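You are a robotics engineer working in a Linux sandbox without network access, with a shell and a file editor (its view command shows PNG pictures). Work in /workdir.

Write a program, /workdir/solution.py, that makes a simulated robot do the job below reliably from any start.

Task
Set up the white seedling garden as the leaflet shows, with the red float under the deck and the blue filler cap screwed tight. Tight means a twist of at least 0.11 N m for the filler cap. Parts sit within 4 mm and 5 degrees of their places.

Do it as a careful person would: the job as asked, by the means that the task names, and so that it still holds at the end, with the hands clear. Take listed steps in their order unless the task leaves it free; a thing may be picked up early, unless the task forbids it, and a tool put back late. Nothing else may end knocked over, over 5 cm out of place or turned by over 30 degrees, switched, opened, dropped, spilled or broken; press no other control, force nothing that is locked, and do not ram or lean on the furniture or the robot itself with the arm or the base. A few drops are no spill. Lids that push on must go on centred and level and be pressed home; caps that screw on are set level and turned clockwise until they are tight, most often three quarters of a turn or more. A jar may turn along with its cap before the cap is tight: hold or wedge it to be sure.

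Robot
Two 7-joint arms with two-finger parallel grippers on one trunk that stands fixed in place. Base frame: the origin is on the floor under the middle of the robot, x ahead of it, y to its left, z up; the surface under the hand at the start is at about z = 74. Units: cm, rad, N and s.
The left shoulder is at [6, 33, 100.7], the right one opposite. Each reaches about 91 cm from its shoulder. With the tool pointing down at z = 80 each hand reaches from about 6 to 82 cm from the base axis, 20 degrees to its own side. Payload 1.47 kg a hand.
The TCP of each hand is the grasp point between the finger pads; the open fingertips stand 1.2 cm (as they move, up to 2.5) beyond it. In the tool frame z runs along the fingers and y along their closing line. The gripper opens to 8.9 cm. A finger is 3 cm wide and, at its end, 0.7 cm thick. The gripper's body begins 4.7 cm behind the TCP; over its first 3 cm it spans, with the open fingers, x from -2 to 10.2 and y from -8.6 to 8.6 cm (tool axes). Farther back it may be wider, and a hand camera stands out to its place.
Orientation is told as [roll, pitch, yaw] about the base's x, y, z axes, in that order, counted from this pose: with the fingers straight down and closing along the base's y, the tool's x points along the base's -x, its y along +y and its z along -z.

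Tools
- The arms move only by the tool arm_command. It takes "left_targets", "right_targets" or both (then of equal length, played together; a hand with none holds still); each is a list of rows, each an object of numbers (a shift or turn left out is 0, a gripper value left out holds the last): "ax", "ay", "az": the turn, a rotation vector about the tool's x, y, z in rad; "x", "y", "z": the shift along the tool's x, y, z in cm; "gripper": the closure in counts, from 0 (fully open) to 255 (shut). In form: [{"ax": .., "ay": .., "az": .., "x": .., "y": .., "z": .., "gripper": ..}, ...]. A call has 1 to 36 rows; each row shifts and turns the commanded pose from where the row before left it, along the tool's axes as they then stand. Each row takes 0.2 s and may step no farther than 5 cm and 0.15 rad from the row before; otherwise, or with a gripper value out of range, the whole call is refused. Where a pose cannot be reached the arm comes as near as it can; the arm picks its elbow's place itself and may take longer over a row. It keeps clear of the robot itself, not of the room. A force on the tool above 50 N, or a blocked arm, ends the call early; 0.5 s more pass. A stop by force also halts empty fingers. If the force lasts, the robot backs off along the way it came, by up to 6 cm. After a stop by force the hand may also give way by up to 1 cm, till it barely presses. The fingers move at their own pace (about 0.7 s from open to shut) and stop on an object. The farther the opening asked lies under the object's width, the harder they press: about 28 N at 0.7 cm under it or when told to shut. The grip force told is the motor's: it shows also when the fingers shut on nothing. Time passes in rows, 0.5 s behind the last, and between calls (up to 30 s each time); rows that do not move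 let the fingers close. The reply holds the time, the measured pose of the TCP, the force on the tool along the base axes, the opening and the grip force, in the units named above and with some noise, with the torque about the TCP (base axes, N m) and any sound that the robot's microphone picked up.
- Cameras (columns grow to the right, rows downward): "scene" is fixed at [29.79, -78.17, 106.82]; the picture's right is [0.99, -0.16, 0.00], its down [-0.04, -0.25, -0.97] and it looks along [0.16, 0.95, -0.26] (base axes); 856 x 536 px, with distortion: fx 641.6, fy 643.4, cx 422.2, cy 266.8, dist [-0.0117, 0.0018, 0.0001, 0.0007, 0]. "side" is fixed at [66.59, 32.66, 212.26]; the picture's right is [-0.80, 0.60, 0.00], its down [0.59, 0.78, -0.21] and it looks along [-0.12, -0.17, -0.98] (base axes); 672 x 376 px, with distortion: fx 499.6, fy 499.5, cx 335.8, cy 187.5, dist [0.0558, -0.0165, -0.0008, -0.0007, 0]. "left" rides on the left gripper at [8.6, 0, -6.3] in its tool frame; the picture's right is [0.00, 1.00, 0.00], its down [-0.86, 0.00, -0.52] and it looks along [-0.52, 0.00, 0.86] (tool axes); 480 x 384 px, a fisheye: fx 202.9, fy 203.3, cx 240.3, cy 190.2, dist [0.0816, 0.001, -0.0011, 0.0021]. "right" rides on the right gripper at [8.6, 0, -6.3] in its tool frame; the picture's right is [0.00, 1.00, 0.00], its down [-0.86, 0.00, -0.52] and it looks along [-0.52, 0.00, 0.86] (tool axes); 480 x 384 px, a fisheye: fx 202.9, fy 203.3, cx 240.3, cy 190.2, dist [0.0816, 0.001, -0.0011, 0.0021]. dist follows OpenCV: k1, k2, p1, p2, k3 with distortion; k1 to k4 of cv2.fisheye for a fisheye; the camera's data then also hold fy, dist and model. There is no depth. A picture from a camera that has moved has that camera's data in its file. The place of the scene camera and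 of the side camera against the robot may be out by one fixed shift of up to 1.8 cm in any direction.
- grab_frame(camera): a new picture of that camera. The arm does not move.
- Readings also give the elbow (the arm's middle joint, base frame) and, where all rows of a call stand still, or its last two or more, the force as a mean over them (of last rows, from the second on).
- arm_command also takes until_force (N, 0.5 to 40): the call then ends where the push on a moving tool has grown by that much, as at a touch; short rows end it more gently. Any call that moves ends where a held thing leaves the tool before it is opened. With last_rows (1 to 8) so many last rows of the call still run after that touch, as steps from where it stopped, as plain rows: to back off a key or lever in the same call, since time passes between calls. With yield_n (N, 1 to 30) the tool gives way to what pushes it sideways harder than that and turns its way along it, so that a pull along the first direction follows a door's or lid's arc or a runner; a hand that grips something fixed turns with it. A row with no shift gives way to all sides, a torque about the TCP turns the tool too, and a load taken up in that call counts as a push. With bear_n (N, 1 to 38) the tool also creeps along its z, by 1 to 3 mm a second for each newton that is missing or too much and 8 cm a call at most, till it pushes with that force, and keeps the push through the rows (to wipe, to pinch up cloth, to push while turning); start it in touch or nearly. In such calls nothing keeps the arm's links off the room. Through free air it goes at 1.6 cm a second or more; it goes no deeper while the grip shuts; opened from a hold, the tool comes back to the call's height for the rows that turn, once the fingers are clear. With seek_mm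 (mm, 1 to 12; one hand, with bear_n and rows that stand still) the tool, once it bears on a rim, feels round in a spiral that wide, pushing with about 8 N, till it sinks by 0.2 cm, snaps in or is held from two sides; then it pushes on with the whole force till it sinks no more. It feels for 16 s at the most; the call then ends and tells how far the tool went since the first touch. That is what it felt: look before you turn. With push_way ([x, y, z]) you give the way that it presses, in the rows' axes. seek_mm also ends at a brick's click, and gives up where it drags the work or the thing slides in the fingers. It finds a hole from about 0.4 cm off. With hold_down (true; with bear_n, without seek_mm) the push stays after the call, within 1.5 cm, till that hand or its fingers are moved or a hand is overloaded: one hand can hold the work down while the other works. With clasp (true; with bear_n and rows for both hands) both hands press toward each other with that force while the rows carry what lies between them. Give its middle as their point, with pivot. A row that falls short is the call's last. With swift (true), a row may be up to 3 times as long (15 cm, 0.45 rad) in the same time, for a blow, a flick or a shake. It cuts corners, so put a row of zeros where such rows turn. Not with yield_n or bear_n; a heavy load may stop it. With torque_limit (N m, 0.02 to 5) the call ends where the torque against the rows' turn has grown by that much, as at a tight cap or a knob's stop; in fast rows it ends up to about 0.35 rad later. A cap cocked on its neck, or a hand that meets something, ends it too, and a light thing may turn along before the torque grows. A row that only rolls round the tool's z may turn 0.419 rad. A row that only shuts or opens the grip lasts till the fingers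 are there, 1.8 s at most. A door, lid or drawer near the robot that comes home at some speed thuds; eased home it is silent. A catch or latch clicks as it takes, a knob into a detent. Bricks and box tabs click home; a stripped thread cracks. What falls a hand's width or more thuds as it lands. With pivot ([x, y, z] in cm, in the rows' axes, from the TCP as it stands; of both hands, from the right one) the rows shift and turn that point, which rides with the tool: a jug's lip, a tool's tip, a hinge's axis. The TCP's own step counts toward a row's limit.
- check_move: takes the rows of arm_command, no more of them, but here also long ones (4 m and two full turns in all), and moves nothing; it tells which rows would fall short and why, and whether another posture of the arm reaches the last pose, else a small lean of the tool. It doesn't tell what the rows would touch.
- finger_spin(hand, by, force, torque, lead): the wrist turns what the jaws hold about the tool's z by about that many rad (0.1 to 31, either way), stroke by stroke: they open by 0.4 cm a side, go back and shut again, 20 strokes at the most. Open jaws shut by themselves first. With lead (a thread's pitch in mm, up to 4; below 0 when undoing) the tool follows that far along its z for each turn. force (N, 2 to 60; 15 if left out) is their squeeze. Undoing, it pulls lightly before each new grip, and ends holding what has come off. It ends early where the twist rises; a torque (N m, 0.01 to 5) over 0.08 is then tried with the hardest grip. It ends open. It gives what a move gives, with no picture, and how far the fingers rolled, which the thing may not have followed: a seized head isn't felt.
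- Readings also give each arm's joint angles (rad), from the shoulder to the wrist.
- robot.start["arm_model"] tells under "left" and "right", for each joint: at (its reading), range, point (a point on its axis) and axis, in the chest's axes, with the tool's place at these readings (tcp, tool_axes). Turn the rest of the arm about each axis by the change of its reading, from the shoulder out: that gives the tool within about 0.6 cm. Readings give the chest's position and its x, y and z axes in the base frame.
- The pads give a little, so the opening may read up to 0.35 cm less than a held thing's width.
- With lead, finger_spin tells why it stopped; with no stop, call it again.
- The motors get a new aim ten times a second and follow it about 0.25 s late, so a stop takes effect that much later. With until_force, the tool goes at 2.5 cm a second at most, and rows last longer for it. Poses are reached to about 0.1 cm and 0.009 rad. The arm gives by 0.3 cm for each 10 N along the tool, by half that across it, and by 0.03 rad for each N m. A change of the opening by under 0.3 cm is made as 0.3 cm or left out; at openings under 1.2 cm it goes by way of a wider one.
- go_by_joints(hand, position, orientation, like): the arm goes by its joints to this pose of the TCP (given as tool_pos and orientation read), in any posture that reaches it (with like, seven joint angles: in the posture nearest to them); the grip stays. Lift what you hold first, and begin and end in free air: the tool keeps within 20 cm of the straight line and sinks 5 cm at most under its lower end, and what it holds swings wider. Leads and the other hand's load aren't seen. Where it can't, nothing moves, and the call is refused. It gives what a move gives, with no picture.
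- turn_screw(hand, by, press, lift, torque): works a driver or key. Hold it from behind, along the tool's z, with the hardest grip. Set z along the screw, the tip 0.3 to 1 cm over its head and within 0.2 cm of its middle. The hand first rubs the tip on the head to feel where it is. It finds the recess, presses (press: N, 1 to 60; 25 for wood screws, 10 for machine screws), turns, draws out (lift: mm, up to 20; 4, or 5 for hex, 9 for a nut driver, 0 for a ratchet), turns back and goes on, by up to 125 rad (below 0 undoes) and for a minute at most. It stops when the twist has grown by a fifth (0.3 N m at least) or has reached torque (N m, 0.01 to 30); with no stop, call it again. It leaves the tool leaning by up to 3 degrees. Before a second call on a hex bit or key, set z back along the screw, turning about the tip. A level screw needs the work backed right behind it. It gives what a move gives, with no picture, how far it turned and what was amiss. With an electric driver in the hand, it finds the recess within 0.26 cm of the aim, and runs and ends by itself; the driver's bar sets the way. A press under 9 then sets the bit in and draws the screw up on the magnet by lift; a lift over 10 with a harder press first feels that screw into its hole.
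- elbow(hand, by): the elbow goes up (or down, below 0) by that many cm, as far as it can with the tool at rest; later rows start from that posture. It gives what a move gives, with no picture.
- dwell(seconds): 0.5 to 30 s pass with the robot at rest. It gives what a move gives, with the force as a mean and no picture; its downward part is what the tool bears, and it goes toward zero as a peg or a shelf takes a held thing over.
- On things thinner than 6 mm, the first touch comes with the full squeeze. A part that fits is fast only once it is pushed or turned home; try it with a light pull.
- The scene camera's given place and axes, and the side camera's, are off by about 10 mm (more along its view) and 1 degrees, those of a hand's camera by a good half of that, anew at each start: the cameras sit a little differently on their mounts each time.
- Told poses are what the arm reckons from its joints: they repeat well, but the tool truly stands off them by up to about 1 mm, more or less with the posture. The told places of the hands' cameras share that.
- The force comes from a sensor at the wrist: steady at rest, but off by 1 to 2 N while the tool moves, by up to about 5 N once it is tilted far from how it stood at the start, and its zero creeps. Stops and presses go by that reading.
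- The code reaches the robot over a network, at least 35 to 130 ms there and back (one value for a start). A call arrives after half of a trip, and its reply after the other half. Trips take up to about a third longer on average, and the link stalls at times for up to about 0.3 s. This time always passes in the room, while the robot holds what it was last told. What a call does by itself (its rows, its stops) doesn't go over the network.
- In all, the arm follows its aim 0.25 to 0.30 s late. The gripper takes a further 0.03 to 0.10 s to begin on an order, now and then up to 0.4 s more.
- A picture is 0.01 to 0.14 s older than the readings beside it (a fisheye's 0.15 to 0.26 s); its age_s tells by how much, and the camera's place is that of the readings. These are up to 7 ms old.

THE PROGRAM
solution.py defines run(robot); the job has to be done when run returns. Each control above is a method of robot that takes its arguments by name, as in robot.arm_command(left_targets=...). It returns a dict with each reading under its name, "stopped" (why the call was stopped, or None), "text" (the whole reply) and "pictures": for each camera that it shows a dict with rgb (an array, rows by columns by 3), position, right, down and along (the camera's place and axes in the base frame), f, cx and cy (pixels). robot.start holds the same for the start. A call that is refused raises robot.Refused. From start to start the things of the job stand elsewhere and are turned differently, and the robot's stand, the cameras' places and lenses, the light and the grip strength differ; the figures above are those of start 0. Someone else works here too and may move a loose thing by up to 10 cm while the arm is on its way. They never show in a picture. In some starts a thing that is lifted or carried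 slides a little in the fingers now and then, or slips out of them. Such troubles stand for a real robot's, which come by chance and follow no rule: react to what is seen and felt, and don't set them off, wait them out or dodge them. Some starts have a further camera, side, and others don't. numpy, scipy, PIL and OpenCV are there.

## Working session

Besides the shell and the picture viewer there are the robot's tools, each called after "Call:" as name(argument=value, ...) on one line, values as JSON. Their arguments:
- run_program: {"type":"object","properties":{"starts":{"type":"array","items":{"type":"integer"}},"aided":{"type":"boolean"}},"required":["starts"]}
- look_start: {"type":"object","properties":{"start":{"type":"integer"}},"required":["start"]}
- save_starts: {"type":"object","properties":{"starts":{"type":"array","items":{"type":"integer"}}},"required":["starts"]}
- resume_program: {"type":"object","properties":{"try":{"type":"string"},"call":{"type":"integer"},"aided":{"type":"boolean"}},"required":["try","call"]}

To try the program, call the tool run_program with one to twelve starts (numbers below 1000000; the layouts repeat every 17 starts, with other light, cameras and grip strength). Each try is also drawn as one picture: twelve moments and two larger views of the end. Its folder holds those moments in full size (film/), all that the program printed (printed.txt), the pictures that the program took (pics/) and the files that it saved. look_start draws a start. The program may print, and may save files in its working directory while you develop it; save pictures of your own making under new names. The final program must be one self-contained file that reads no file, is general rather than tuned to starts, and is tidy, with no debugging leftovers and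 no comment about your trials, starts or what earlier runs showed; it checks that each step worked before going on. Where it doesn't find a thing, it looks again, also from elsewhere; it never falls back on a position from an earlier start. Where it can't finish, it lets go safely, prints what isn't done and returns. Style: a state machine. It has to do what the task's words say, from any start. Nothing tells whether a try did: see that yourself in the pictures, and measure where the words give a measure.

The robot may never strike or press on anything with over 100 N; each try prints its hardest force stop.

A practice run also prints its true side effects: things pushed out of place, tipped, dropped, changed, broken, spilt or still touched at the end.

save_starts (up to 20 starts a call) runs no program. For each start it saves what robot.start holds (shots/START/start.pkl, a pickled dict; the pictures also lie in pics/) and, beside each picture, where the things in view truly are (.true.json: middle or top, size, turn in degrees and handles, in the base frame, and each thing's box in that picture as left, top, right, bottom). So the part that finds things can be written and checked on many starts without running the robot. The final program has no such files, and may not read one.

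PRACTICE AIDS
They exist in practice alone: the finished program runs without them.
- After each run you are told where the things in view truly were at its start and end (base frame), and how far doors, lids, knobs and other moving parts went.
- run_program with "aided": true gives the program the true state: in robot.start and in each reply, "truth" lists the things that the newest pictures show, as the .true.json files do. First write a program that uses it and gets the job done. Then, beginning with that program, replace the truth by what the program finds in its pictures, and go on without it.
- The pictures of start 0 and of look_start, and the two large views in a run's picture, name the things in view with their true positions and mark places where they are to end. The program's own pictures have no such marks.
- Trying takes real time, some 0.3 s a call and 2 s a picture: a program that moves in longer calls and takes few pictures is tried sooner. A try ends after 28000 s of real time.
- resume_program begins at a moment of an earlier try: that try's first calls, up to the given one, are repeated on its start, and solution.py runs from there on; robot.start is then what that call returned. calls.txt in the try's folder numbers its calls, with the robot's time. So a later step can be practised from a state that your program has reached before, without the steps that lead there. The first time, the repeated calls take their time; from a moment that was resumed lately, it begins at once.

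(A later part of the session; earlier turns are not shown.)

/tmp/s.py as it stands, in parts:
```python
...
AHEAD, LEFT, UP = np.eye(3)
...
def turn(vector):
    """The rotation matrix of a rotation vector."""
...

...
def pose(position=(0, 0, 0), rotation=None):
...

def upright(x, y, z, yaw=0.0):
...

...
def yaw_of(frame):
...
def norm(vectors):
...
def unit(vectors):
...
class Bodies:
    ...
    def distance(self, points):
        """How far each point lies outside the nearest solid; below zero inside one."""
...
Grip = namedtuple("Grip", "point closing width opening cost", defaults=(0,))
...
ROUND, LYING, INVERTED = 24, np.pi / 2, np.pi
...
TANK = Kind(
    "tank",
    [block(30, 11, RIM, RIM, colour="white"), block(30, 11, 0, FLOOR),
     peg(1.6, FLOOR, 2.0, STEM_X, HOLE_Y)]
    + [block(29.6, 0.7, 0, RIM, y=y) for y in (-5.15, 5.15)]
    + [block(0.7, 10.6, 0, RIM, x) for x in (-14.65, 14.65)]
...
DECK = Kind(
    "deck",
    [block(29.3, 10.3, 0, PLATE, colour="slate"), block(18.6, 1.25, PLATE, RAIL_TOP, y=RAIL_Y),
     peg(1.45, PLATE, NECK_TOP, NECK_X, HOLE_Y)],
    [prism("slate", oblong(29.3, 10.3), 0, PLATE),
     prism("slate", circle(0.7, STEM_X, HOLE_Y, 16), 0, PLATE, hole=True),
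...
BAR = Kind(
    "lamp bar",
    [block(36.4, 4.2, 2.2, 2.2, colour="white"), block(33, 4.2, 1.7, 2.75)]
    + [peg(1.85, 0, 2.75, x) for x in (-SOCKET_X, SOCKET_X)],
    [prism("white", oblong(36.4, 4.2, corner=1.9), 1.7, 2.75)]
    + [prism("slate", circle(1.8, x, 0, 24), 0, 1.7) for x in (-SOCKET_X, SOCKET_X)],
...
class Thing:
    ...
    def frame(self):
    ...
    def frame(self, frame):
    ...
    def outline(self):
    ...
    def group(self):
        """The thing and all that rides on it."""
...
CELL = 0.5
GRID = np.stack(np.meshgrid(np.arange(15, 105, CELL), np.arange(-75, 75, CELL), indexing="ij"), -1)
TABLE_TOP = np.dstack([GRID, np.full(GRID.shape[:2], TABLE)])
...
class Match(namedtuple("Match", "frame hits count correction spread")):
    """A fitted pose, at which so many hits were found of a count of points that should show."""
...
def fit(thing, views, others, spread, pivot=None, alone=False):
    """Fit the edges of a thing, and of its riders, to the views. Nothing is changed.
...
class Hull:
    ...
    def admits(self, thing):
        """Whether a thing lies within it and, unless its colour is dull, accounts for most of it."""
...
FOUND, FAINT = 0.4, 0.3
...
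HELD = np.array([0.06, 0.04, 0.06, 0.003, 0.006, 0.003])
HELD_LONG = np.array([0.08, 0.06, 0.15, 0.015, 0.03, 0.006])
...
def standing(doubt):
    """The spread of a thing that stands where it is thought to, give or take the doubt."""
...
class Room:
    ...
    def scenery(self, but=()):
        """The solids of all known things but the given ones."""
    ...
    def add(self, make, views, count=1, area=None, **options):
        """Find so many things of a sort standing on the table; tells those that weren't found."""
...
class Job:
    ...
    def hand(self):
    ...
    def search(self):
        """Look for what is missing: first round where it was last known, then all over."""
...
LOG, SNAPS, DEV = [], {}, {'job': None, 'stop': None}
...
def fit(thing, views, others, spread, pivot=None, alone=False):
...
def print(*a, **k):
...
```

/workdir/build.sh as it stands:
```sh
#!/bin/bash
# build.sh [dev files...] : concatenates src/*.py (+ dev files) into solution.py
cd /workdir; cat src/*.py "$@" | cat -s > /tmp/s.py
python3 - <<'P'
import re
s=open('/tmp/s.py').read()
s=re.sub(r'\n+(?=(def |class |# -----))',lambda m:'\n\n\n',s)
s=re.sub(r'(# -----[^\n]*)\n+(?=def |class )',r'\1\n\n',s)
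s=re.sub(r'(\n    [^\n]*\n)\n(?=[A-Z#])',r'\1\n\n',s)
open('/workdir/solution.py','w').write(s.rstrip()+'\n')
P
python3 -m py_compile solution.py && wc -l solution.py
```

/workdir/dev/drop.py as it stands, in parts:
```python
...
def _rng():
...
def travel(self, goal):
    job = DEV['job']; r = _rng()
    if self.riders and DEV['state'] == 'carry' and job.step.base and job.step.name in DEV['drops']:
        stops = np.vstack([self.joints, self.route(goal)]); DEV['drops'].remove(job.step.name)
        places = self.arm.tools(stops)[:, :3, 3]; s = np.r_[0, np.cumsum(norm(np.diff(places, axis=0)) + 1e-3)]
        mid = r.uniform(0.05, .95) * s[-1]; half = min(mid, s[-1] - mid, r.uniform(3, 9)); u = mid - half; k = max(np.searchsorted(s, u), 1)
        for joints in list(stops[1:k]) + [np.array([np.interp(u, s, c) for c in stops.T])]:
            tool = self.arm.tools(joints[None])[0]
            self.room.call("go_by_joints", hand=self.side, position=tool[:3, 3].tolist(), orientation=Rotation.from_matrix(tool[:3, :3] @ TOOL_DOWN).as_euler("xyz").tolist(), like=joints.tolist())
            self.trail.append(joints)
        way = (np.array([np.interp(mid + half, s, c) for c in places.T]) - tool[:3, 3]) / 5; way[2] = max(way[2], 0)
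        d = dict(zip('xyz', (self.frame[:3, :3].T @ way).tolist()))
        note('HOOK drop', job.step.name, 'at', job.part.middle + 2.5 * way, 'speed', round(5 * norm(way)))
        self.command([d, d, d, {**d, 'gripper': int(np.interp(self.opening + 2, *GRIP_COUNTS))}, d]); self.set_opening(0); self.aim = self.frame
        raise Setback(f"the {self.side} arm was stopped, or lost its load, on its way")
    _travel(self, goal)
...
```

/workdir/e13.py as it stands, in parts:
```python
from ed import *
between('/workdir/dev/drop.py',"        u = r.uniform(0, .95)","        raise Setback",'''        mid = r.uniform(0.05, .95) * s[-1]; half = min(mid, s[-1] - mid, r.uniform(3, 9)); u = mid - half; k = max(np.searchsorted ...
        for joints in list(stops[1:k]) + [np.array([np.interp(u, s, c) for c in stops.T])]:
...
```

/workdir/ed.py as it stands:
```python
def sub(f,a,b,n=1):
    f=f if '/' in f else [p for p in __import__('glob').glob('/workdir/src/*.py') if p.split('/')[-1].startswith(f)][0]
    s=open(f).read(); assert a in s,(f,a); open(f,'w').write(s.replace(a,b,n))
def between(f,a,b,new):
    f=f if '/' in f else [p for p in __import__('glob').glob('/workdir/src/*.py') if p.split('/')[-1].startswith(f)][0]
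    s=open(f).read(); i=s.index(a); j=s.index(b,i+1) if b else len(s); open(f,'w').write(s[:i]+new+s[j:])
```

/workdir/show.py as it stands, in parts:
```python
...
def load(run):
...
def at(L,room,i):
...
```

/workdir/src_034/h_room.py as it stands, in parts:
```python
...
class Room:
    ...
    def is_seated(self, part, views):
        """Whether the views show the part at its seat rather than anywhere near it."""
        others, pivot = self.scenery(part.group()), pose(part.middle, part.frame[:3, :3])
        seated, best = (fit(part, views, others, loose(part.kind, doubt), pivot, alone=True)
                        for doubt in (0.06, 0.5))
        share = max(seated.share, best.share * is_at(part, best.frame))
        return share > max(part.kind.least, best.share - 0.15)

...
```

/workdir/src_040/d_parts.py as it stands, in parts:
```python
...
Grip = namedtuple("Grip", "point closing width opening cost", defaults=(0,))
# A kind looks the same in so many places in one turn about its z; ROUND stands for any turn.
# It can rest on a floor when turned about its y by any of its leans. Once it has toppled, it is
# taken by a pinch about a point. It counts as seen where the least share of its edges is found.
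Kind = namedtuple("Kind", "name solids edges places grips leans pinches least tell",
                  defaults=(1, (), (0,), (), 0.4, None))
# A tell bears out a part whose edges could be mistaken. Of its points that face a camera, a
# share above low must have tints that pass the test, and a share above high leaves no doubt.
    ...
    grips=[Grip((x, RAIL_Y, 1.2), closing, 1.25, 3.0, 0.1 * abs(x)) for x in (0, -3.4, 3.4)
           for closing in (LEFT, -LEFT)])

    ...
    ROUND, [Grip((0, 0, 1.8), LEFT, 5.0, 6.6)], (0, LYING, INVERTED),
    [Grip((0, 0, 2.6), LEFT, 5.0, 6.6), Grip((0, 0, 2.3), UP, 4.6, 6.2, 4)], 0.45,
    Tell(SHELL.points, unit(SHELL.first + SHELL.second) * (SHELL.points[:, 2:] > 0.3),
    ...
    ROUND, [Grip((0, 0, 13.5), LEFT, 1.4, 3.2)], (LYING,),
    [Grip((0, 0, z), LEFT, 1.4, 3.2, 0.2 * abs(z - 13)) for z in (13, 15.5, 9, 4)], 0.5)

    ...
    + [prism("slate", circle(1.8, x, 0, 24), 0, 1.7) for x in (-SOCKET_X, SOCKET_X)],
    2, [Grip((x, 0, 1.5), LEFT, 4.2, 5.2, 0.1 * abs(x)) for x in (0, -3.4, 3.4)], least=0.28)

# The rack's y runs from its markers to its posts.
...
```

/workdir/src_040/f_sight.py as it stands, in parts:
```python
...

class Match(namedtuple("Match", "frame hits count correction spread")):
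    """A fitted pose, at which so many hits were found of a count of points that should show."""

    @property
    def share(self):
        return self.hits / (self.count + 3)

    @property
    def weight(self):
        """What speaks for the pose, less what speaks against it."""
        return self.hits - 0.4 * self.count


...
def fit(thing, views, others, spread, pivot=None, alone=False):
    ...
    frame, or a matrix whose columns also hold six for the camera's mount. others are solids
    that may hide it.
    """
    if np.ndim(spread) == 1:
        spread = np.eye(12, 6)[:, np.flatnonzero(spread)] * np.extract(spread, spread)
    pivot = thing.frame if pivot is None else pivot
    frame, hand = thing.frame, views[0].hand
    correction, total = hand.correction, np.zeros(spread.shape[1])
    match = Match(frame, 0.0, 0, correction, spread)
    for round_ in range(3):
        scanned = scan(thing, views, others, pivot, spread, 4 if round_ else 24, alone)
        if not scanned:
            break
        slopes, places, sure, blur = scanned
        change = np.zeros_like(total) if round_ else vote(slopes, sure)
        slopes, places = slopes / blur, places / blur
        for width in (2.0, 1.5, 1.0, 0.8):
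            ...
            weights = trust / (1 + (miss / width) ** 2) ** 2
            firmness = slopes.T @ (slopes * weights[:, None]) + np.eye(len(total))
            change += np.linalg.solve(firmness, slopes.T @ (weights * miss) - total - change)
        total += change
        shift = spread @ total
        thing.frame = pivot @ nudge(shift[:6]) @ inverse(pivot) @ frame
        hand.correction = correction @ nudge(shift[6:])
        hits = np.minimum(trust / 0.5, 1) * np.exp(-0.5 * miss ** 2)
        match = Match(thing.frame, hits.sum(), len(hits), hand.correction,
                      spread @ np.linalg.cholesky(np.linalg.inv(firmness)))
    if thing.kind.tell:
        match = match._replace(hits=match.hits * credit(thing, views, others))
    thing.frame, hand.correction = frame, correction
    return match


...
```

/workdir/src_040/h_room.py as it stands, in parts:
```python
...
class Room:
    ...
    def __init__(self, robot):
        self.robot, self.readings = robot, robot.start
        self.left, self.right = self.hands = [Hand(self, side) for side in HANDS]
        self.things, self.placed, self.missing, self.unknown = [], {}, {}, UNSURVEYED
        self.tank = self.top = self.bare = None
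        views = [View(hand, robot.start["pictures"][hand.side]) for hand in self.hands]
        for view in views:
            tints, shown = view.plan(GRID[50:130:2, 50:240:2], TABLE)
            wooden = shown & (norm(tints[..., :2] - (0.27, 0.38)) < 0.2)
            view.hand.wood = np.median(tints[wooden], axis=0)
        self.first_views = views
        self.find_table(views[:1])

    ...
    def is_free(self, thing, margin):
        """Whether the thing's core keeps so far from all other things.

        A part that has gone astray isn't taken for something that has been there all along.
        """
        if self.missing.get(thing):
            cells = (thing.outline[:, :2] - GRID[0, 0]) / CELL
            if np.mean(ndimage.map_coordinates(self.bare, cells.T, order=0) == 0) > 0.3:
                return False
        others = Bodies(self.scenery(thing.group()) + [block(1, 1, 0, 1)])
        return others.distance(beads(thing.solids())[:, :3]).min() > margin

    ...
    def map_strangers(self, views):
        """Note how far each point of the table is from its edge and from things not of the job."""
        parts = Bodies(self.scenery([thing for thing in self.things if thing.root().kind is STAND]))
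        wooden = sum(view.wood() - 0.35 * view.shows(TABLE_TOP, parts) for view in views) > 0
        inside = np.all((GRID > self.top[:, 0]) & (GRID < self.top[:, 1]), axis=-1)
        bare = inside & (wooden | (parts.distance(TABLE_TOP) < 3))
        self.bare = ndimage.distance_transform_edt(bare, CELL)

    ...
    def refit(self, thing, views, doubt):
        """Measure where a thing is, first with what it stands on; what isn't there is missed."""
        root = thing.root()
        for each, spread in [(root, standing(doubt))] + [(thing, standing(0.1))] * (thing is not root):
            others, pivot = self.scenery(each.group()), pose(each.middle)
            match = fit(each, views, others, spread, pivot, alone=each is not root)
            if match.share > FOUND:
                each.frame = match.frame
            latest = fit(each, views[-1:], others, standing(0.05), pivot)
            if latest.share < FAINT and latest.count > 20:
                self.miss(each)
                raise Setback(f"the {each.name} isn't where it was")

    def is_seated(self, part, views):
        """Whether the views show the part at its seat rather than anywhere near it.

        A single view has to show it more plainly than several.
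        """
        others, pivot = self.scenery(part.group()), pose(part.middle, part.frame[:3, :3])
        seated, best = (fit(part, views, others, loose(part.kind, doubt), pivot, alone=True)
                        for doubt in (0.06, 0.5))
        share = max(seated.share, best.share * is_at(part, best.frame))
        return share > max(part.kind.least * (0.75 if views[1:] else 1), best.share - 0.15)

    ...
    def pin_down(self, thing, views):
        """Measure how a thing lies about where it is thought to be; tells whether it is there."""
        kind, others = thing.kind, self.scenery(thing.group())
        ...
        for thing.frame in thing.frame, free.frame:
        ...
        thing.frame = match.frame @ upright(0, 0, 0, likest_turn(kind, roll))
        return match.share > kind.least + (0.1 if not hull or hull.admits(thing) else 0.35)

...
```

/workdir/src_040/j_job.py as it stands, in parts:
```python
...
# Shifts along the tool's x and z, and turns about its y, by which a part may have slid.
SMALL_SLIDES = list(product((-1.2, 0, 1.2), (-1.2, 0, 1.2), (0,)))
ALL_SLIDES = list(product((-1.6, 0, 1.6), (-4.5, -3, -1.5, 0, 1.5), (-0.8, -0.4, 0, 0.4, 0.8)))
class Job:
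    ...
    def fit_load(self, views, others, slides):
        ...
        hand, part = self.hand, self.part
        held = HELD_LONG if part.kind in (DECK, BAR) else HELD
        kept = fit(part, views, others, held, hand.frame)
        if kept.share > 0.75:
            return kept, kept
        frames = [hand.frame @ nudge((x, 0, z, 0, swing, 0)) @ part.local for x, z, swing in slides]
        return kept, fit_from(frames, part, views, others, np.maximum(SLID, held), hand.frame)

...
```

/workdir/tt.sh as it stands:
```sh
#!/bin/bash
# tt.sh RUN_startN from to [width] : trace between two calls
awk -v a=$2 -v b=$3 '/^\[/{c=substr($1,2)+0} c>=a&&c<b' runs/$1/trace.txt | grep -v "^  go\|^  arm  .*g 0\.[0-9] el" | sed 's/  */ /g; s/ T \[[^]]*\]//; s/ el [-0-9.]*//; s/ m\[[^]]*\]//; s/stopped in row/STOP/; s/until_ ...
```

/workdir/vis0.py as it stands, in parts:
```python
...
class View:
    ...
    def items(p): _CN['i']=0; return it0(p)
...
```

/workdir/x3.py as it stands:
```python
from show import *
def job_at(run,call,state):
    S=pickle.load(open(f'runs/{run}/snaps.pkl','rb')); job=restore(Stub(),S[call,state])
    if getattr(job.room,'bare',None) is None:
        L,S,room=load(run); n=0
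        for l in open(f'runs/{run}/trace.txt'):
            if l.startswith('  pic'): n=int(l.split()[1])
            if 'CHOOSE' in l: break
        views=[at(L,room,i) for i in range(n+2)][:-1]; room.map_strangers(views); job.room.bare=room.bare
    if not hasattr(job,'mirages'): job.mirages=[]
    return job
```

```bash
cd /workdir && cat > a10.py <<'E'
"""single-view shares of a part (and of its root) at the hover and the two grasp pictures"""
import glob,re,collections,numpy as np,sys
D=collections.defaultdict(list)
for f in sorted(sum((glob.glob(f'runs/{r}_*/trace.txt') for r in sys.argv[1:]),[])):
    B=re.split(r'\n(?=\[\d+\] [A-Z])',open(f).read())
    for a,g in zip(B,B[1:]):
        if not re.match(r'\[\d+\] APPROACH',a) or not re.match(r'\[\d+\] GRASP',g): continue
        rows=collections.defaultdict(list)
        for n,s,h in re.findall(r'fit (.*?) (\d\.\d\d) (\d+) d',a.split('  pic')[-1]+g): rows[n.split()[-1]].append((float(h),float(h)/max(float(s),.01)))
        for n,r in rows.items():
            r=np.array(r); d=np.diff(np.vstack([[0,0],r]),axis=0); s=d[:,0]/np.maximum(d[:,1],1)
            if "isn't where" in g: print('MOVED',f[5:17],n,s.round(2)); continue
            D[n].append((s.min(),s[0],(s[1:]/s[0]).min() if len(s)>1 else 1,f[5:8]+'_'+f[14:17]+':'+g[1:g.index(']')]))
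for k,v in sorted(D.items()):
    s=np.array([x[:3] for x in v]); print(k,len(v),'min',np.percentile(s[:,0],[0,2,10,50]).round(2),'ratio',np.percentile(s[:,2],[0,2,10,50]).round(2),[(round(x[0],2),x[3]) for x in sorted(v)[:3]])
E
python3 a10.py 032 039 040 041 | sed 's/np.float64//g'; cat a2.py
```

```text
MOVED 032_start114 cup [0.83 0.  ]
MOVED 032_start116 dome [0.77 0.07]
MOVED 032_start122 deck [0.82 0.02]
MOVED 039_start145 cup [0.73 0.03]
MOVED 039_start146 cup [0.74 0.  ]
MOVED 039_start148 cup [0.86 0.  ]
MOVED 039_start151 plug [0.75 0.  ]
MOVED 040_start153 cup [0.76 0.05]
MOVED 040_start164 plug [0.78 0.  ]
MOVED 040_start168 cup [0.76 0.  ]
MOVED 041_start169 plug [0.75 0.  ]
MOVED 041_start172 deck [0.86 0.01]
bar 42 min [0.71 0.73 0.78 0.85] ratio [0.75 0.76 0.81 0.9 ] [((0.71), '040_153:714'), ((0.73), '039_162:691'), ((0.73), '032_124:679')]
cap 43 min [0.78 0.81 0.85 0.89] ratio [0.85 0.94 0.98 1.02] [((0.78), '032_120:131'), ((0.82), '040_167:137'), ((0.84), '032_115:134')]
cup 127 min [0.54 0.59 0.61 0.68] ratio [0.74 0.75 0.8  0.91] [((0.54), '032_114:248'), ((0.57), '039_148:311'), ((0.59), '032_123:276')]
deck 47 min [0.07 0.64 0.71 0.76] ratio [0.09 0.77 0.85 0.93] [((0.07), '041_170:93'), ((0.69), '040_154:93'), ((0.7), '039_146:94')]
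dome 128 min [0.51 0.51 0.56 0.65] ratio [0.66 0.68 0.73 0.87] [((0.51), '032_118:542'), ((0.51), '032_120:602'), ((0.51), '039_160:480')]
float 44 min [0.8  0.8  0.81 0.84] ratio [0.89 0.91 0.91 0.97] [((0.8), '041_172:55'), ((0.8), '039_160:50'), ((0.8), '032_114:50')]
marker 126 min [0.73 0.74 0.78 0.86] ratio [0.83 0.87 0.91 0.98] [((0.73), '039_162:576'), ((0.73), '039_159:613'), ((0.74), '040_165:571')]
plug 127 min [0.5  0.58 0.67 0.76] ratio [0.7  0.81 0.89 1.03] [((0.5), '032_117:577'), ((0.53), '032_123:312'), ((0.55), '040_163:533')]
post 85 min [0.49 0.52 0.59 0.67] ratio [0.75 0.8  0.86 0.97] [((0.49), '041_174:793'), ((0.51), '040_156:629'), ((0.53), '040_168:847')]
rack 209 min [0.52 0.58 0.63 0.7 ] ratio [0.78 0.81 0.87 0.97] [((0.52), '039_159:582'), ((0.56), '041_169:790'), ((0.57), '039_148:577')]
"""a2.py run_start:call ... replay the guesses of a search's first looks"""
from a1 import *
from x3 import *
ims=[];labels=[]
for a in sys.argv[1:]:
    run,call,*o=a.split(':'); run=run.replace('_','_start'); L,S,room0=load(run); sv=survey_views(run,L,room0); room0.map_strangers(sv)
    job=restore(Stub(),S[int(call),'search']); room=job.room; room.bare=room0.bare
    T=open(f'runs/{run}/trace.txt').read().split(f'[{call}] SEARCH')[1].split('\n'); pics=[]
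    for l in T:
        if l.startswith('  pic'): pics.append(int(l.split()[1]))
        elif pics and l.startswith('    '): break
    views=[at(L,room0,i) for i in pics]; thing=list(room.missing)[0]; G=[]
    def pin(t,v): G.append(t.frame); return False
    room.pin_down=pin; room.look=lambda *a:[]; tried=[]; t0=time.time()
    room.refind(thing,views,tried); room.refind(thing,views,tried)
    print(a,thing.name,f'{time.time()-t0:.0f}s',[f'{p.round(1)} {lean_of(g):.1f}' for p,g in zip(tried,G)])
    v=views[int(o[0]) if o else 1 if len(views)>1 else 0]; im=whole(v,room,False)
    for k,(p,thing.frame) in enumerate(zip(tried,G)):
        for u in (v.project(thing.outline[::9])+.5)*1.5-.5: cv2.circle(im,(int(u[0]),int(u[1])),1,[(255,0,255),(0,255,255),(0,255,0),(0,0,255)][k],-1)
    ims.append(im[:480,100:620]); labels.append(a)
lib.grid(ims,3,'v/a.png',labels)
```

```bash
cd /workdir && ./tt.sh 041_start170 80 94 150 | tail -8; cat > x.py <<'E'
from show import *
L,S,room=load('041_start170')
for i in (26,27,28):
    v=at(L,room,i); d=[t for t in room.things if t.kind is DECK][0]
    m=fit(d,[v],room.scenery(d.group()),standing(.05),pose(d.middle)); print(i,m.share,m.count,d.frame[:3,3],[t['centre'] for t in L[i][2]['truth'] if 'deck' in t['name']])
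E
python3 x.py; python3 t9.py 14 041_170:26:- 041_170:27:- 041_170:28:- 041_170:29:-
```

```text
 fit deck 0.44 236 d [-0.01 0. 0. 0. 0. -0.03]
 arm {'uf': 4.0} [29.47,-1.77,77.85] F [-0.2,0.0,-0.1] w 3.08 g 0.0 2.3s 
 pic 28
 fit deck 0.39 294 d [-0.08 0.01 0. 0. 0. -0.33]
 arm {'uf': 3} [29.59,-2.56,78.12] F [-0.2,0.1,-0.5] w 3.08 g 0.1 1.0s 
HOOK slide deck [-0.7 0.04 0.41 -0.06 5.21 -0.01]
 arm [29.57,-2.56,78.11] F [-0.4,0.2,-0.4] w 1.2 g 27.8 1.1s 
 arm [29.5,-2.5,87.12] F [0.1,0.5,-1.9] w 1.2 g 28.5 1.6s 
26 0.7704641246235552 275 [33.29 -1.14 74.  ] [[33.3, -1.2, 75.1]]
27 0.3536101966405866 251 [33.28 -1.23 74.  ] [[33.8, -9.1, 75.1]]
28 0.3734538074179045 227 [33.27 -1.23 74.  ] [[33.8, -9.1, 75.1]]
```

View /workdir/v/a.png

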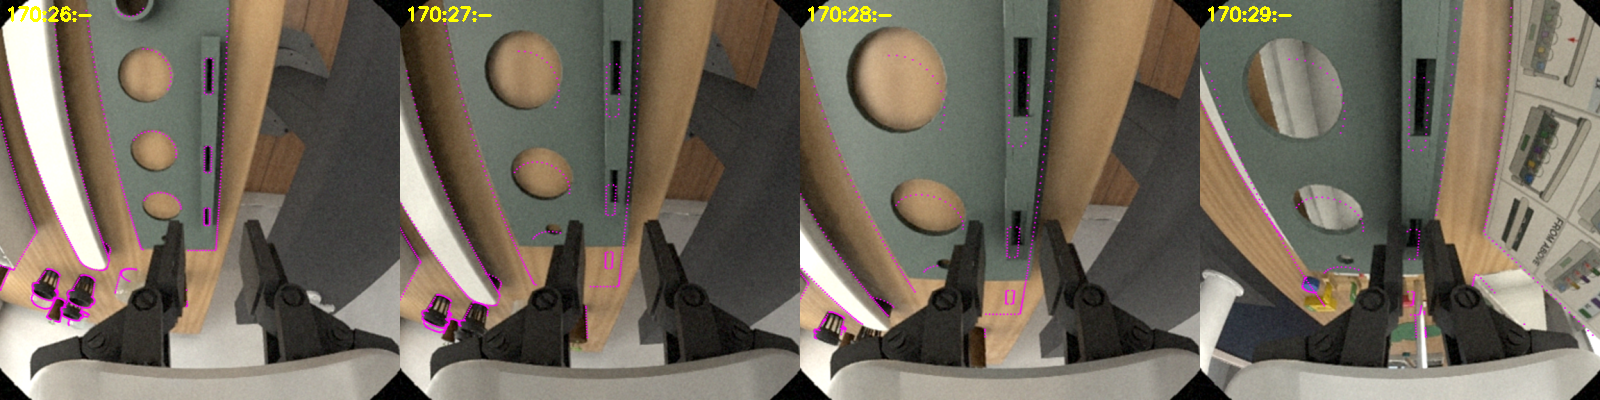

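```bash
cd /workdir && python3 - <<'E'
from ed import *
sub('f','''class Match(namedtuple("Match", "frame hits count correction spread")):
    """A fitted pose, at which so many hits were found of a count of points that should show."""
''','''class Match(namedtuple("Match", "frame hits count crosswise correction spread")):
    """A fitted pose, at which so many hits were found of a count of points that should show.

    crosswise is the share of hits among the points that a shift along the pivot's x would move.
    """
''')
sub('f','''    match = Match(frame, 0.0, 0, correction, spread)''','''    match = Match(frame, 0.0, 0, 0.0, correction, spread)''')
sub('f','''        match = Match(thing.frame, hits.sum(), len(hits), hand.correction,
                      spread @ np.linalg.cholesky(np.linalg.inv(firmness)))''','''        across = unit(slopes[:, :2])[:, 0] ** 2
        match = Match(thing.frame, hits.sum(), len(hits), (hits @ across + 2) / (across.sum() + 4),
                      hand.correction, spread @ np.linalg.cholesky(np.linalg.inv(firmness)))''')
sub('h','''            others, pivot = self.scenery(each.group()), pose(each.middle)
''','''            others, pivot = self.scenery(each.group()), upright(*each.middle, yaw_of(each.frame))
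''')
sub('h','''            if latest.share < FAINT and latest.count > 20:''','''            if min(latest.share, latest.crosswise) < FAINT and latest.count > 20:''')
E
./build.sh; cat > a11.py <<'E'
"""crosswise share of the latest view: as it is, and with the belief shifted along the thing's length"""
from show import *
import glob,re,collections
D=collections.defaultdict(list); r=np.random.default_rng(0)
for d in sorted(sum((glob.glob(f'runs/{a}*') for a in sys.argv[1:]),[])):
    L,S,room=load(d[5:]); state=None; name=None
    for l in open(d+'/trace.txt'):
        m=re.match(r'\[\d+\] ([A-Z]+)',l)
        if m: state=m[1]
        if l.startswith('  pic'): pic=int(l.split()[1]); seen=set()
        m=re.match(r'    fit (.*?) (\d\.\d\d)',l)
        if not m or state not in('APPROACH','GRASP','AIM','CHECK') or m[1] in seen or (state in('AIM','CHECK') and m[1]!='tank'): continue
        seen.add(m[1])
        if m[1]=='tank' and r.random()<.5: continue
        v=at(L,room,pic); c=[t for t in room.things if t.name==m[1]]
        t=min(c,key=lambda t:norm(t.middle-v.hand.frame[:3,3])); f0=t.frame; out=[]
        for s in [0]+([r.choice([-1,1])*r.uniform(1.5,10)] if t.kind in(TANK,DECK,BAR) else []):
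            t.frame=f0@pose((s,0,0)); o=room.scenery(t.group()); p=upright(*t.middle,yaw_of(t.frame))
            a=fit(t,[v],o,standing(.5 if s==0 or state!='GRASP' else .1),p)
            if a.share>FOUND: t.frame=a.frame
            a=fit(t,[v],o,standing(.05),p)
            if a.count>20 and (s==0 and a.share>.2 or s and norm((t.frame-f0)[:3,3])>.5): D[m[1].split()[-1],bool(s)].append((round(a.crosswise,2),round(a.share,2),d[5:8]+'_'+d[14:17]+f':{pic}',round(s,1)))
for k,v in sorted(D.items()):
    s=np.array([x[:2] for x in v]); q=[0,2,10,50] if not k[1] else [50,90,98,100]
    print(k,len(v),'cross',np.percentile(s[:,0],q).round(2),'share',np.percentile(s[:,1],q).round(2),*[f'{x[0]}:{x[2]}:{x[3]}' for x in sorted(v,reverse=k[1])[:3]])
E
time python3 a11.py 040_ 039_
```

```text
2106 solution.py
('bar', False) 75 cross [0.49 0.5  0.5  0.84] share [0.73 0.79 0.83 0.93] 0.49:040_156:145:0 0.5:040_153:148:0 0.5:040_168:148:0
('bar', True) 75 cross [0.16 0.5  0.51 0.51] share [0.83 0.89 0.93 0.94] 0.51:039_161:138:2.8 0.51:040_164:151:-4.6 0.5:040_155:140:-1.7
('cap', False) 73 cross [0.82 0.87 0.88 0.9 ] share [0.84 0.85 0.86 0.9 ] 0.82:039_159:34:0 0.87:040_155:36:0 0.87:039_145:36:0
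('cup', False) 221 cross [0.56 0.62 0.67 0.76] share [0.58 0.58 0.63 0.72] 0.56:039_148:67:0 0.59:040_155:43:0 0.59:039_145:57:0
('deck', False) 75 cross [0.66 0.67 0.72 0.86] share [0.68 0.7  0.73 0.79] 0.66:040_167:28:0 0.67:039_146:28:0 0.67:039_145:28:0
('deck', True) 75 cross [0.07 0.29 0.47 0.52] share [0.45 0.56 0.61 0.63] 0.52:040_168:26:6.7 0.47:039_160:26:6.3 0.46:039_162:26:7.3
('dome', False) 216 cross [0.43 0.5  0.59 0.72] share [0.53 0.57 0.62 0.72] 0.43:039_162:84:0 0.44:039_150:86:0 0.47:039_160:100:0
('float', False) 72 cross [0.68 0.7  0.72 0.79] share [0.8  0.81 0.83 0.86] 0.68:040_157:17:0 0.7:039_159:18:0 0.71:039_148:17:0
('marker', False) 216 cross [0.58 0.63 0.72 0.86] share [0.73 0.75 0.8  0.88] 0.58:039_159:120:0 0.59:040_156:122:0 0.62:039_152:116:0
('plug', False) 218 cross [0.38 0.49 0.58 0.7 ] share [0.54 0.67 0.7  0.78] 0.38:040_163:64:0 0.48:039_162:70:0 0.48:039_161:63:0
('post', False) 144 cross [0.46 0.69 0.75 0.81] share [0.51 0.56 0.64 0.71] 0.46:040_165:124:0 0.67:039_149:128:0 0.68:040_165:125:0
('rack', False) 357 cross [0.58 0.67 0.7  0.77] share [0.57 0.61 0.66 0.73] 0.58:039_159:120:0 0.65:040_166:130:0 0.66:039_151:120:0
('tank', False) 758 cross [0.33 0.55 0.64 0.75] share [0.49 0.6  0.68 0.78] 0.33:040_165:150:0 0.4:040_168:20:0 0.46:039_159:20:0
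('tank', True) 743 cross [0.11 0.22 0.32 0.56] share [0.36 0.5  0.61 0.77] 0.56:039_159:136:2.7 0.49:040_164:99:-1.9 0.44:039_145:31:6.1
real	3m40.142s
user	6m32.434s
sys	0m4.965s
```

```bash
cd /workdir && cat > a12.py <<'E'
import glob,re,collections,numpy as np
D=collections.defaultdict(list)
for f in sorted(glob.glob('runs/0[234]*/trace.txt')):
    if f[5:8]<'026': continue
    T=open(f).read().split('\n')
    for i,l in enumerate(T):
        m=re.match(r'    PIN (.*) (True|False) \[(.*?)\] lean (\S+)(.*)',l)
        if m and 'best' in T[i-2]:
            s=max(float(re.search(r' (\d\.\d\d) \d+ d',x)[1]) for x in T[i-2:i]); e=re.search(r'e \[(.*)\]',m[5])
            real=bool(e) and max(abs(float(x)) for x in e[1].split())<.6
            D[m[1].split()[-1],m[2],real].append(s)
for k,v in sorted(D.items()): print(k,len(v),np.round(sorted(v)[:6] if k[1]=='True' else sorted(v)[-5:],2))
E
python3 a12.py
```

```text
('bar', 'False', False) 8 [0.15 0.16 0.2  0.33 0.41]
('bar', 'True', False) 41 [0.42 0.45 0.51 0.53 0.56 0.57]
('cap', 'False', False) 12 [0.44 0.47 0.49 0.63 0.72]
('cap', 'True', False) 18 [0.62 0.64 0.69 0.86 0.87 0.88]
('cup', 'False', False) 7 [0.32 0.45 0.48 0.5  0.57]
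('cup', 'False', True) 2 [0.74 0.77]
('cup', 'True', False) 7 [0.79 0.82 0.83 0.84 0.85 0.85]
('cup', 'True', True) 10 [0.61 0.77 0.77 0.79 0.8  0.81]
('deck', 'True', False) 2 [0.91 0.93]
('deck', 'True', True) 7 [0.65 0.9  0.9  0.9  0.9  0.9 ]
('dome', 'False', False) 13 [0.48 0.49 0.5  0.53 0.57]
('dome', 'True', False) 9 [0.51 0.54 0.54 0.58 0.58 0.59]
('dome', 'True', True) 9 [0.69 0.69 0.69 0.73 0.74 0.75]
('float', 'False', False) 13 [0.4  0.4  0.42 0.42 0.45]
('float', 'False', True) 11 [0.52 0.55 0.57 0.58 0.58]
('float', 'True', False) 4 [0.61 0.62 0.63 0.68]
('float', 'True', True) 14 [0.83 0.83 0.84 0.84 0.84 0.85]
('marker', 'False', False) 34 [0.68 0.69 0.71 0.74 0.75]
('marker', 'False', True) 5 [0.68 0.75 0.79 0.81 0.89]
('marker', 'True', False) 15 [0.54 0.55 0.57 0.57 0.57 0.57]
('marker', 'True', True) 16 [0.77 0.77 0.78 0.8  0.84 0.85]
('plug', 'False', False) 6 [0.37 0.38 0.4  0.42 0.43]
('plug', 'False', True) 1 [0.89]
('plug', 'True', False) 3 [0.76 0.86 0.9 ]
('plug', 'True', True) 7 [0.71 0.76 0.77 0.82 0.84 0.87]
('post', 'False', False) 65 [0.85 0.87 0.87 0.88 0.92]
('post', 'True', False) 41 [0.61 0.61 0.63 0.63 0.63 0.63]
('post', 'True', True) 1 [0.72]
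('tank', 'True', True) 2 [0.65 0.76]
```

```bash
cd /workdir && python3 - <<'E'
from ed import *
sub('d','''# A kind looks the same in so many places in one turn about its z; ROUND stands for any turn.
# It can rest on a floor when turned about its y by any of its leans. Once it has toppled, it is
# taken by a pinch about a point. It counts as seen where the least share of its edges is found.
Kind = namedtuple("Kind", "name solids edges places grips leans pinches least tell",
                  defaults=(1, (), (0,), (), 0.4, None))
''','''# The least share of a thing's edges that must show where it stood, at its seat, and elsewhere.
Least = namedtuple("Least", "stayed seated found", defaults=(0.3, 0.4, 0.55))
# A kind looks the same in so many places in one turn about its z; ROUND stands for any turn.
# It can rest on a floor when turned about its y by any of its leans. Once it has toppled, it is
# taken by a pinch about a point.
Kind = namedtuple("Kind", "name solids edges places grips leans pinches least tell",
                  defaults=(1, (), (0,), (), Least(), None))
''')
sub('d','''           for closing in (LEFT, -LEFT)])''','''           for closing in (LEFT, -LEFT)], least=Least(0.54, 0.58, 0.6))''')
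sub('d','''Grip((0, 0, 2.3), UP, 4.6, 6.2, 4)], 0.45,''','''Grip((0, 0, 2.3), UP, 4.6, 6.2, 4)], Least(seated=0.33),''')
sub('d','''for z in (13, 15.5, 9, 4)], 0.5)''','''for z in (13, 15.5, 9, 4)], Least(0.3, 0.45, 0.6))''')
sub('d','''for x in (0, -3.4, 3.4)], least=0.28)''','''for x in (0, -3.4, 3.4)],
    least=Least(0.3, 0.28, 0.4))''')
sub('h','''        """Whether the views show the part at its seat rather than anywhere near it.

        A single view has to show it more plainly than several.
        """''','''        """Whether the views show the part at its seat rather than anywhere near it."""''')
sub('h','''part.kind.least * (0.75 if views[1:] else 1)''','''part.kind.least.seated''')
sub('h','''latest.crosswise) < FAINT and''','''latest.crosswise) < each.kind.least.stayed and''')
sub('h','''kind.least + (0.1 if not hull or hull.admits(thing) else 0.35)''','''kind.least.found + (0 if not hull or hull.admits(thing) else 0.22)''')
sub('h','''            cells = (thing.outline[:, :2] - GRID[0, 0]) / CELL
            if np.mean(ndimage.map_coordinates(self.bare, cells.T, order=0) == 0) > 0.3:
''','''            cells = (thing.outline[:, :2] - GRID[0, 0]) / CELL
            if np.mean(ndimage.map_coordinates(self.strangers, cells.T, order=0)) > 0.3:
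''')
sub('h','''        """Note how far each point of the table is from its edge and from things not of the job."""''','''        """Note where things not of the job lie, and how far each point is from them and the edge."""''')
sub('h','''        bare = inside & (wooden | (parts.distance(TABLE_TOP) < 3))
        self.bare = ndimage.distance_transform_edt(bare, CELL)''','''        self.strangers = inside & ~wooden & (parts.distance(TABLE_TOP) > 3)
        self.bare = ndimage.distance_transform_edt(inside & ~self.strangers, CELL)''')
sub('h','''self.tank = self.top = self.bare = None''','''self.tank = self.top = self.strangers = self.bare = None''')
sub('j','''        held = HELD_LONG if part.kind in (DECK, BAR) else HELD
        kept = fit(part, views, others, held, hand.frame)
        if kept.share > 0.75:
            return kept, kept
''','''        held, slides = (HELD_LONG, slides + LONG_SLIDES) if part.kind in (DECK, BAR) else (HELD, slides)
        kept = fit(part, views, others, held, hand.frame)
        if min(kept.share, kept.crosswise) > 0.75:
            return kept, kept
''')
sub('j','''ALL_SLIDES = list(''','''LONG_SLIDES = [(x, 0, 0) for x in (-9, -7, -5, -3, 3, 5, 7, 9)]
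ALL_SLIDES = list(''')
sub('dev/drop.py','''    job = DEV['job']; r = _rng()
    if opening == 0 and DEV['state'] == 'grasp' and''','''    job = DEV['job']; r = _rng()
    if opening == 0 and DEV['state'] == 'grasp': DEV['fake'] = None
    if opening == 0 and DEV['state'] == 'grasp' and''')
E
sed -i 's/room.bare=room0.bare/room.bare=room0.bare; room.strangers=room0.strangers/' a2.py
./build.sh; grep -n "\.least" src/*.py; python3 a2.py 041_173:291; ./sum.py 041 169 171 172 174 175 176 | grep -v "DOUBT net cup 1\|DOUBT plug 1\|HOOK plan\|fit \|EXAMINE\|seems to have slid\|is set up" | sed 's/HOOK slide//; s/ tilt / /' | cut -c1-120
```

```text
2107 solution.py
src/h_room.py:169:            if min(latest.share, latest.crosswise) < each.kind.least.stayed and latest.count > 20:
src/h_room.py:179:        return share > max(part.kind.least.seated, best.share - 0.15)
src/h_room.py:259:        return match.share > kind.least.found + (0 if not hull or hull.admits(thing) else 0.22)
041_173:291 deck 4s ['[35.9 -2.7 74.8] 0.0']
== 041_start169
  131 GRAS p36 filler cap right 0.00:  filler cap [-0.78 0.05 0.63 -0.05 -8.48 -0.09]
  338 GRAS p56 net cup middle left 0.30:  net cup in the middle [-0.39 0. 0.18 -0.03 -3.55 -0.11]
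  418 GRAS p73 plug cap left 0.38: SAY Setback: the plug isn't where it was
  423 SEAR p79 plug cap left 0.38: PIN plug True [35.24 20.67 77.77] lean 0.00 e [-0.1 -0. 0.]
  477 GRAS p88 plug middle left 0.15:  plug in the middle [-0.98 -0. 0.25 -0.12 -0.74 0.06]
  593 GRAS p113 dome middle left 0.15:  dome in the middle [-0.8 0.04 0.22 -0.21 -8.77 -0.05]
  654 PUT_DOWN dome middle left 0.15
  659 SEAR p130 dome middle left 0.15: PIN dome True [40.86 13. 76.25] lean 0.00 e [-0. 0. 0.]
  709 CHEC p136 dome middle right 0.00: DOUBT dome 1
  887 CHEC p172 post float right 0.15: DOUBT post 1
  941 GRAS p187 lamp bar right 0.00:  lamp bar [-0.21 -0.02 0.19 0.16 -7.28 0.11]
== 041_start171
  55 GRAS p18 float right 0.00:  float [-0.66 0. 0.22 -0.11 -6.07 0.01]
  486 GRAS p76 plug cap left 0.38:  plug at the cap's end [-0.63 0.01 0.42 -0.06 -9.91 0.02]
  704 GRAS p120 green marker right 0.00:  green marker [-0.68 0.05 0.38 0.17 -10.03 0.02]
  855 GRAS p151 post cap right 0.00:  post at the cap's end [0.37 -0. 0.42 -0.11 -9.11 0.03]
  911 GRAS p165 lamp bar right 0.00:  lamp bar [0.72 0.02 0.57 0. 0. 0.]
  lamp bar right 0.00: 2 tries
== 041_start172
  55 GRAS p18 float right 0.30:  float [-0.97 0.04 0.54 -0.17 2.52 -0.]
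  float right 0.30: 3 tries
  115 GRAS p31 deck right 0.15: SAY Setback: the deck isn't where it was
  120 SEAR p37 deck right 0.15: PIN deck True [40.34 -11.66 74.75] lean 0.00 e [-0.1 0.1 0.]
  149 GRAS p42 deck right 0.15:  deck [0.93 -0.03 0.24 0.01 -3.21 0.06]
  202 GRAS p54 filler cap right 0.00:  filler cap [-0.16 -0.05 0.25 0. -0. -0.11]
  315 GRAS p68 net cup middle left 0.38:  net cup in the middle [-0.47 -0.03 0.46 -0.11 2.81 -0.01]
  315 GRAS p68 net cup middle left 0.38: SAY Setback: the fingers didn't close on the net cup
  327 SEAR p72 net cup middle left 0.38: PIN net cup True [78.64 36.05 77.21] lean 0.00 e [-0.2 -0.1 -0.]
  665 GRAS p141 purple marker right 0.00:  purple marker [0.06 -0.02 0.71 -0.07 -7.68 0.1]
== 041_start174
  94 GRAS p28 deck left 0.15:  deck [-0.94 0.06 0.74 0.05 -8.31 -0.14]
  94 GRAS p28 deck left 0.15: SAY Setback: the fingers didn't close on the deck
  106 SEAR p34 deck left 0.15: PIN deck True [38.8 7.18 74.75] lean 0.00 e [-0. -0.1 -0.]
  192 GRAS p52 filler cap right 0.00:  filler cap [-0.45 0.02 0.4 -0.28 4.98 0.11]
  357 GRAS p76 net cup float left 0.00:  net cup at the float's end [0.05 0.04 0.39 -0.17 -2.98 0.]
  693 GRAS p144 post float right 0.38:  post at the float's end [-0.99 0. 0.17 0. -1.03 0.]
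  733 PUT_DOWN post float right 0.38
  738 SEAR p155 post float right 0.38: PIN post True [40.83 -1.12 82.5] lean 0.00
  836 GRAS p174 lamp bar left 0.00:  lamp bar [-0.56 -0.01 0.58 -0.12 -8.71 0.12]
  861 EXAM p179 lamp bar left 0.00: SAY Setback: the tank isn't where it was
  871 SEAR p184 lamp bar left 0.00: PIN tank True [62.13 2.32 77.27] lean 0.00 e [-0.1 -0.2 0.]
  lamp bar left 0.00: 6 tries
== 041_start175
  50 GRAS p18 float left 0.00:  float [-0.01 -0. 0.86 -0.01 10.77 -0.06]
  111 GRAS p33 deck left 0.15:  deck [-0.5 -0.04 0.18 -0. -4.98 0.01]
  deck left 0.15: 4 tries
  200 GRAS p52 filler cap right 0.00:  filler cap [0.64 -0.01 0.32 0.29 5.73 0.03]
  544 GRAS p72 net cup middle left 0.15:  net cup in the middle [0.26 -0. 0.29 -0.11 -0.52 -0.]
  922 GRAS p150 post float right 0.38:  post at the float's end [0.41 -0.02 0.35 0. -2.98 -0.01]
== 041_start176
  51 GRAS p18 float left 0.15:  float [-0.24 0.05 0.66 0.04 -3.84 0.1]
  113 GRAS p33 deck left 0.15:  deck [0.11 -0.03 0.63 -0.26 -3.5 -0.17]
  154 GRAS p41 filler cap right 0.30:  filler cap [-0.89 -0.03 0.52 0.25 -3.9 0.08]
  purple marker right 0.15: 3 tries
  714 GRAS p144 post cap right 0.15:  post at the cap's end [-0.11 -0.02 0.66 0.15 -7.05 0.07]
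  767 DRAW lamp bar left 0.00 DRAW
  781 GRAS p159 lamp bar left 0.60:  lamp bar [-0.63 -0.11 0.28 -0.23 -10.2 -0.]
```

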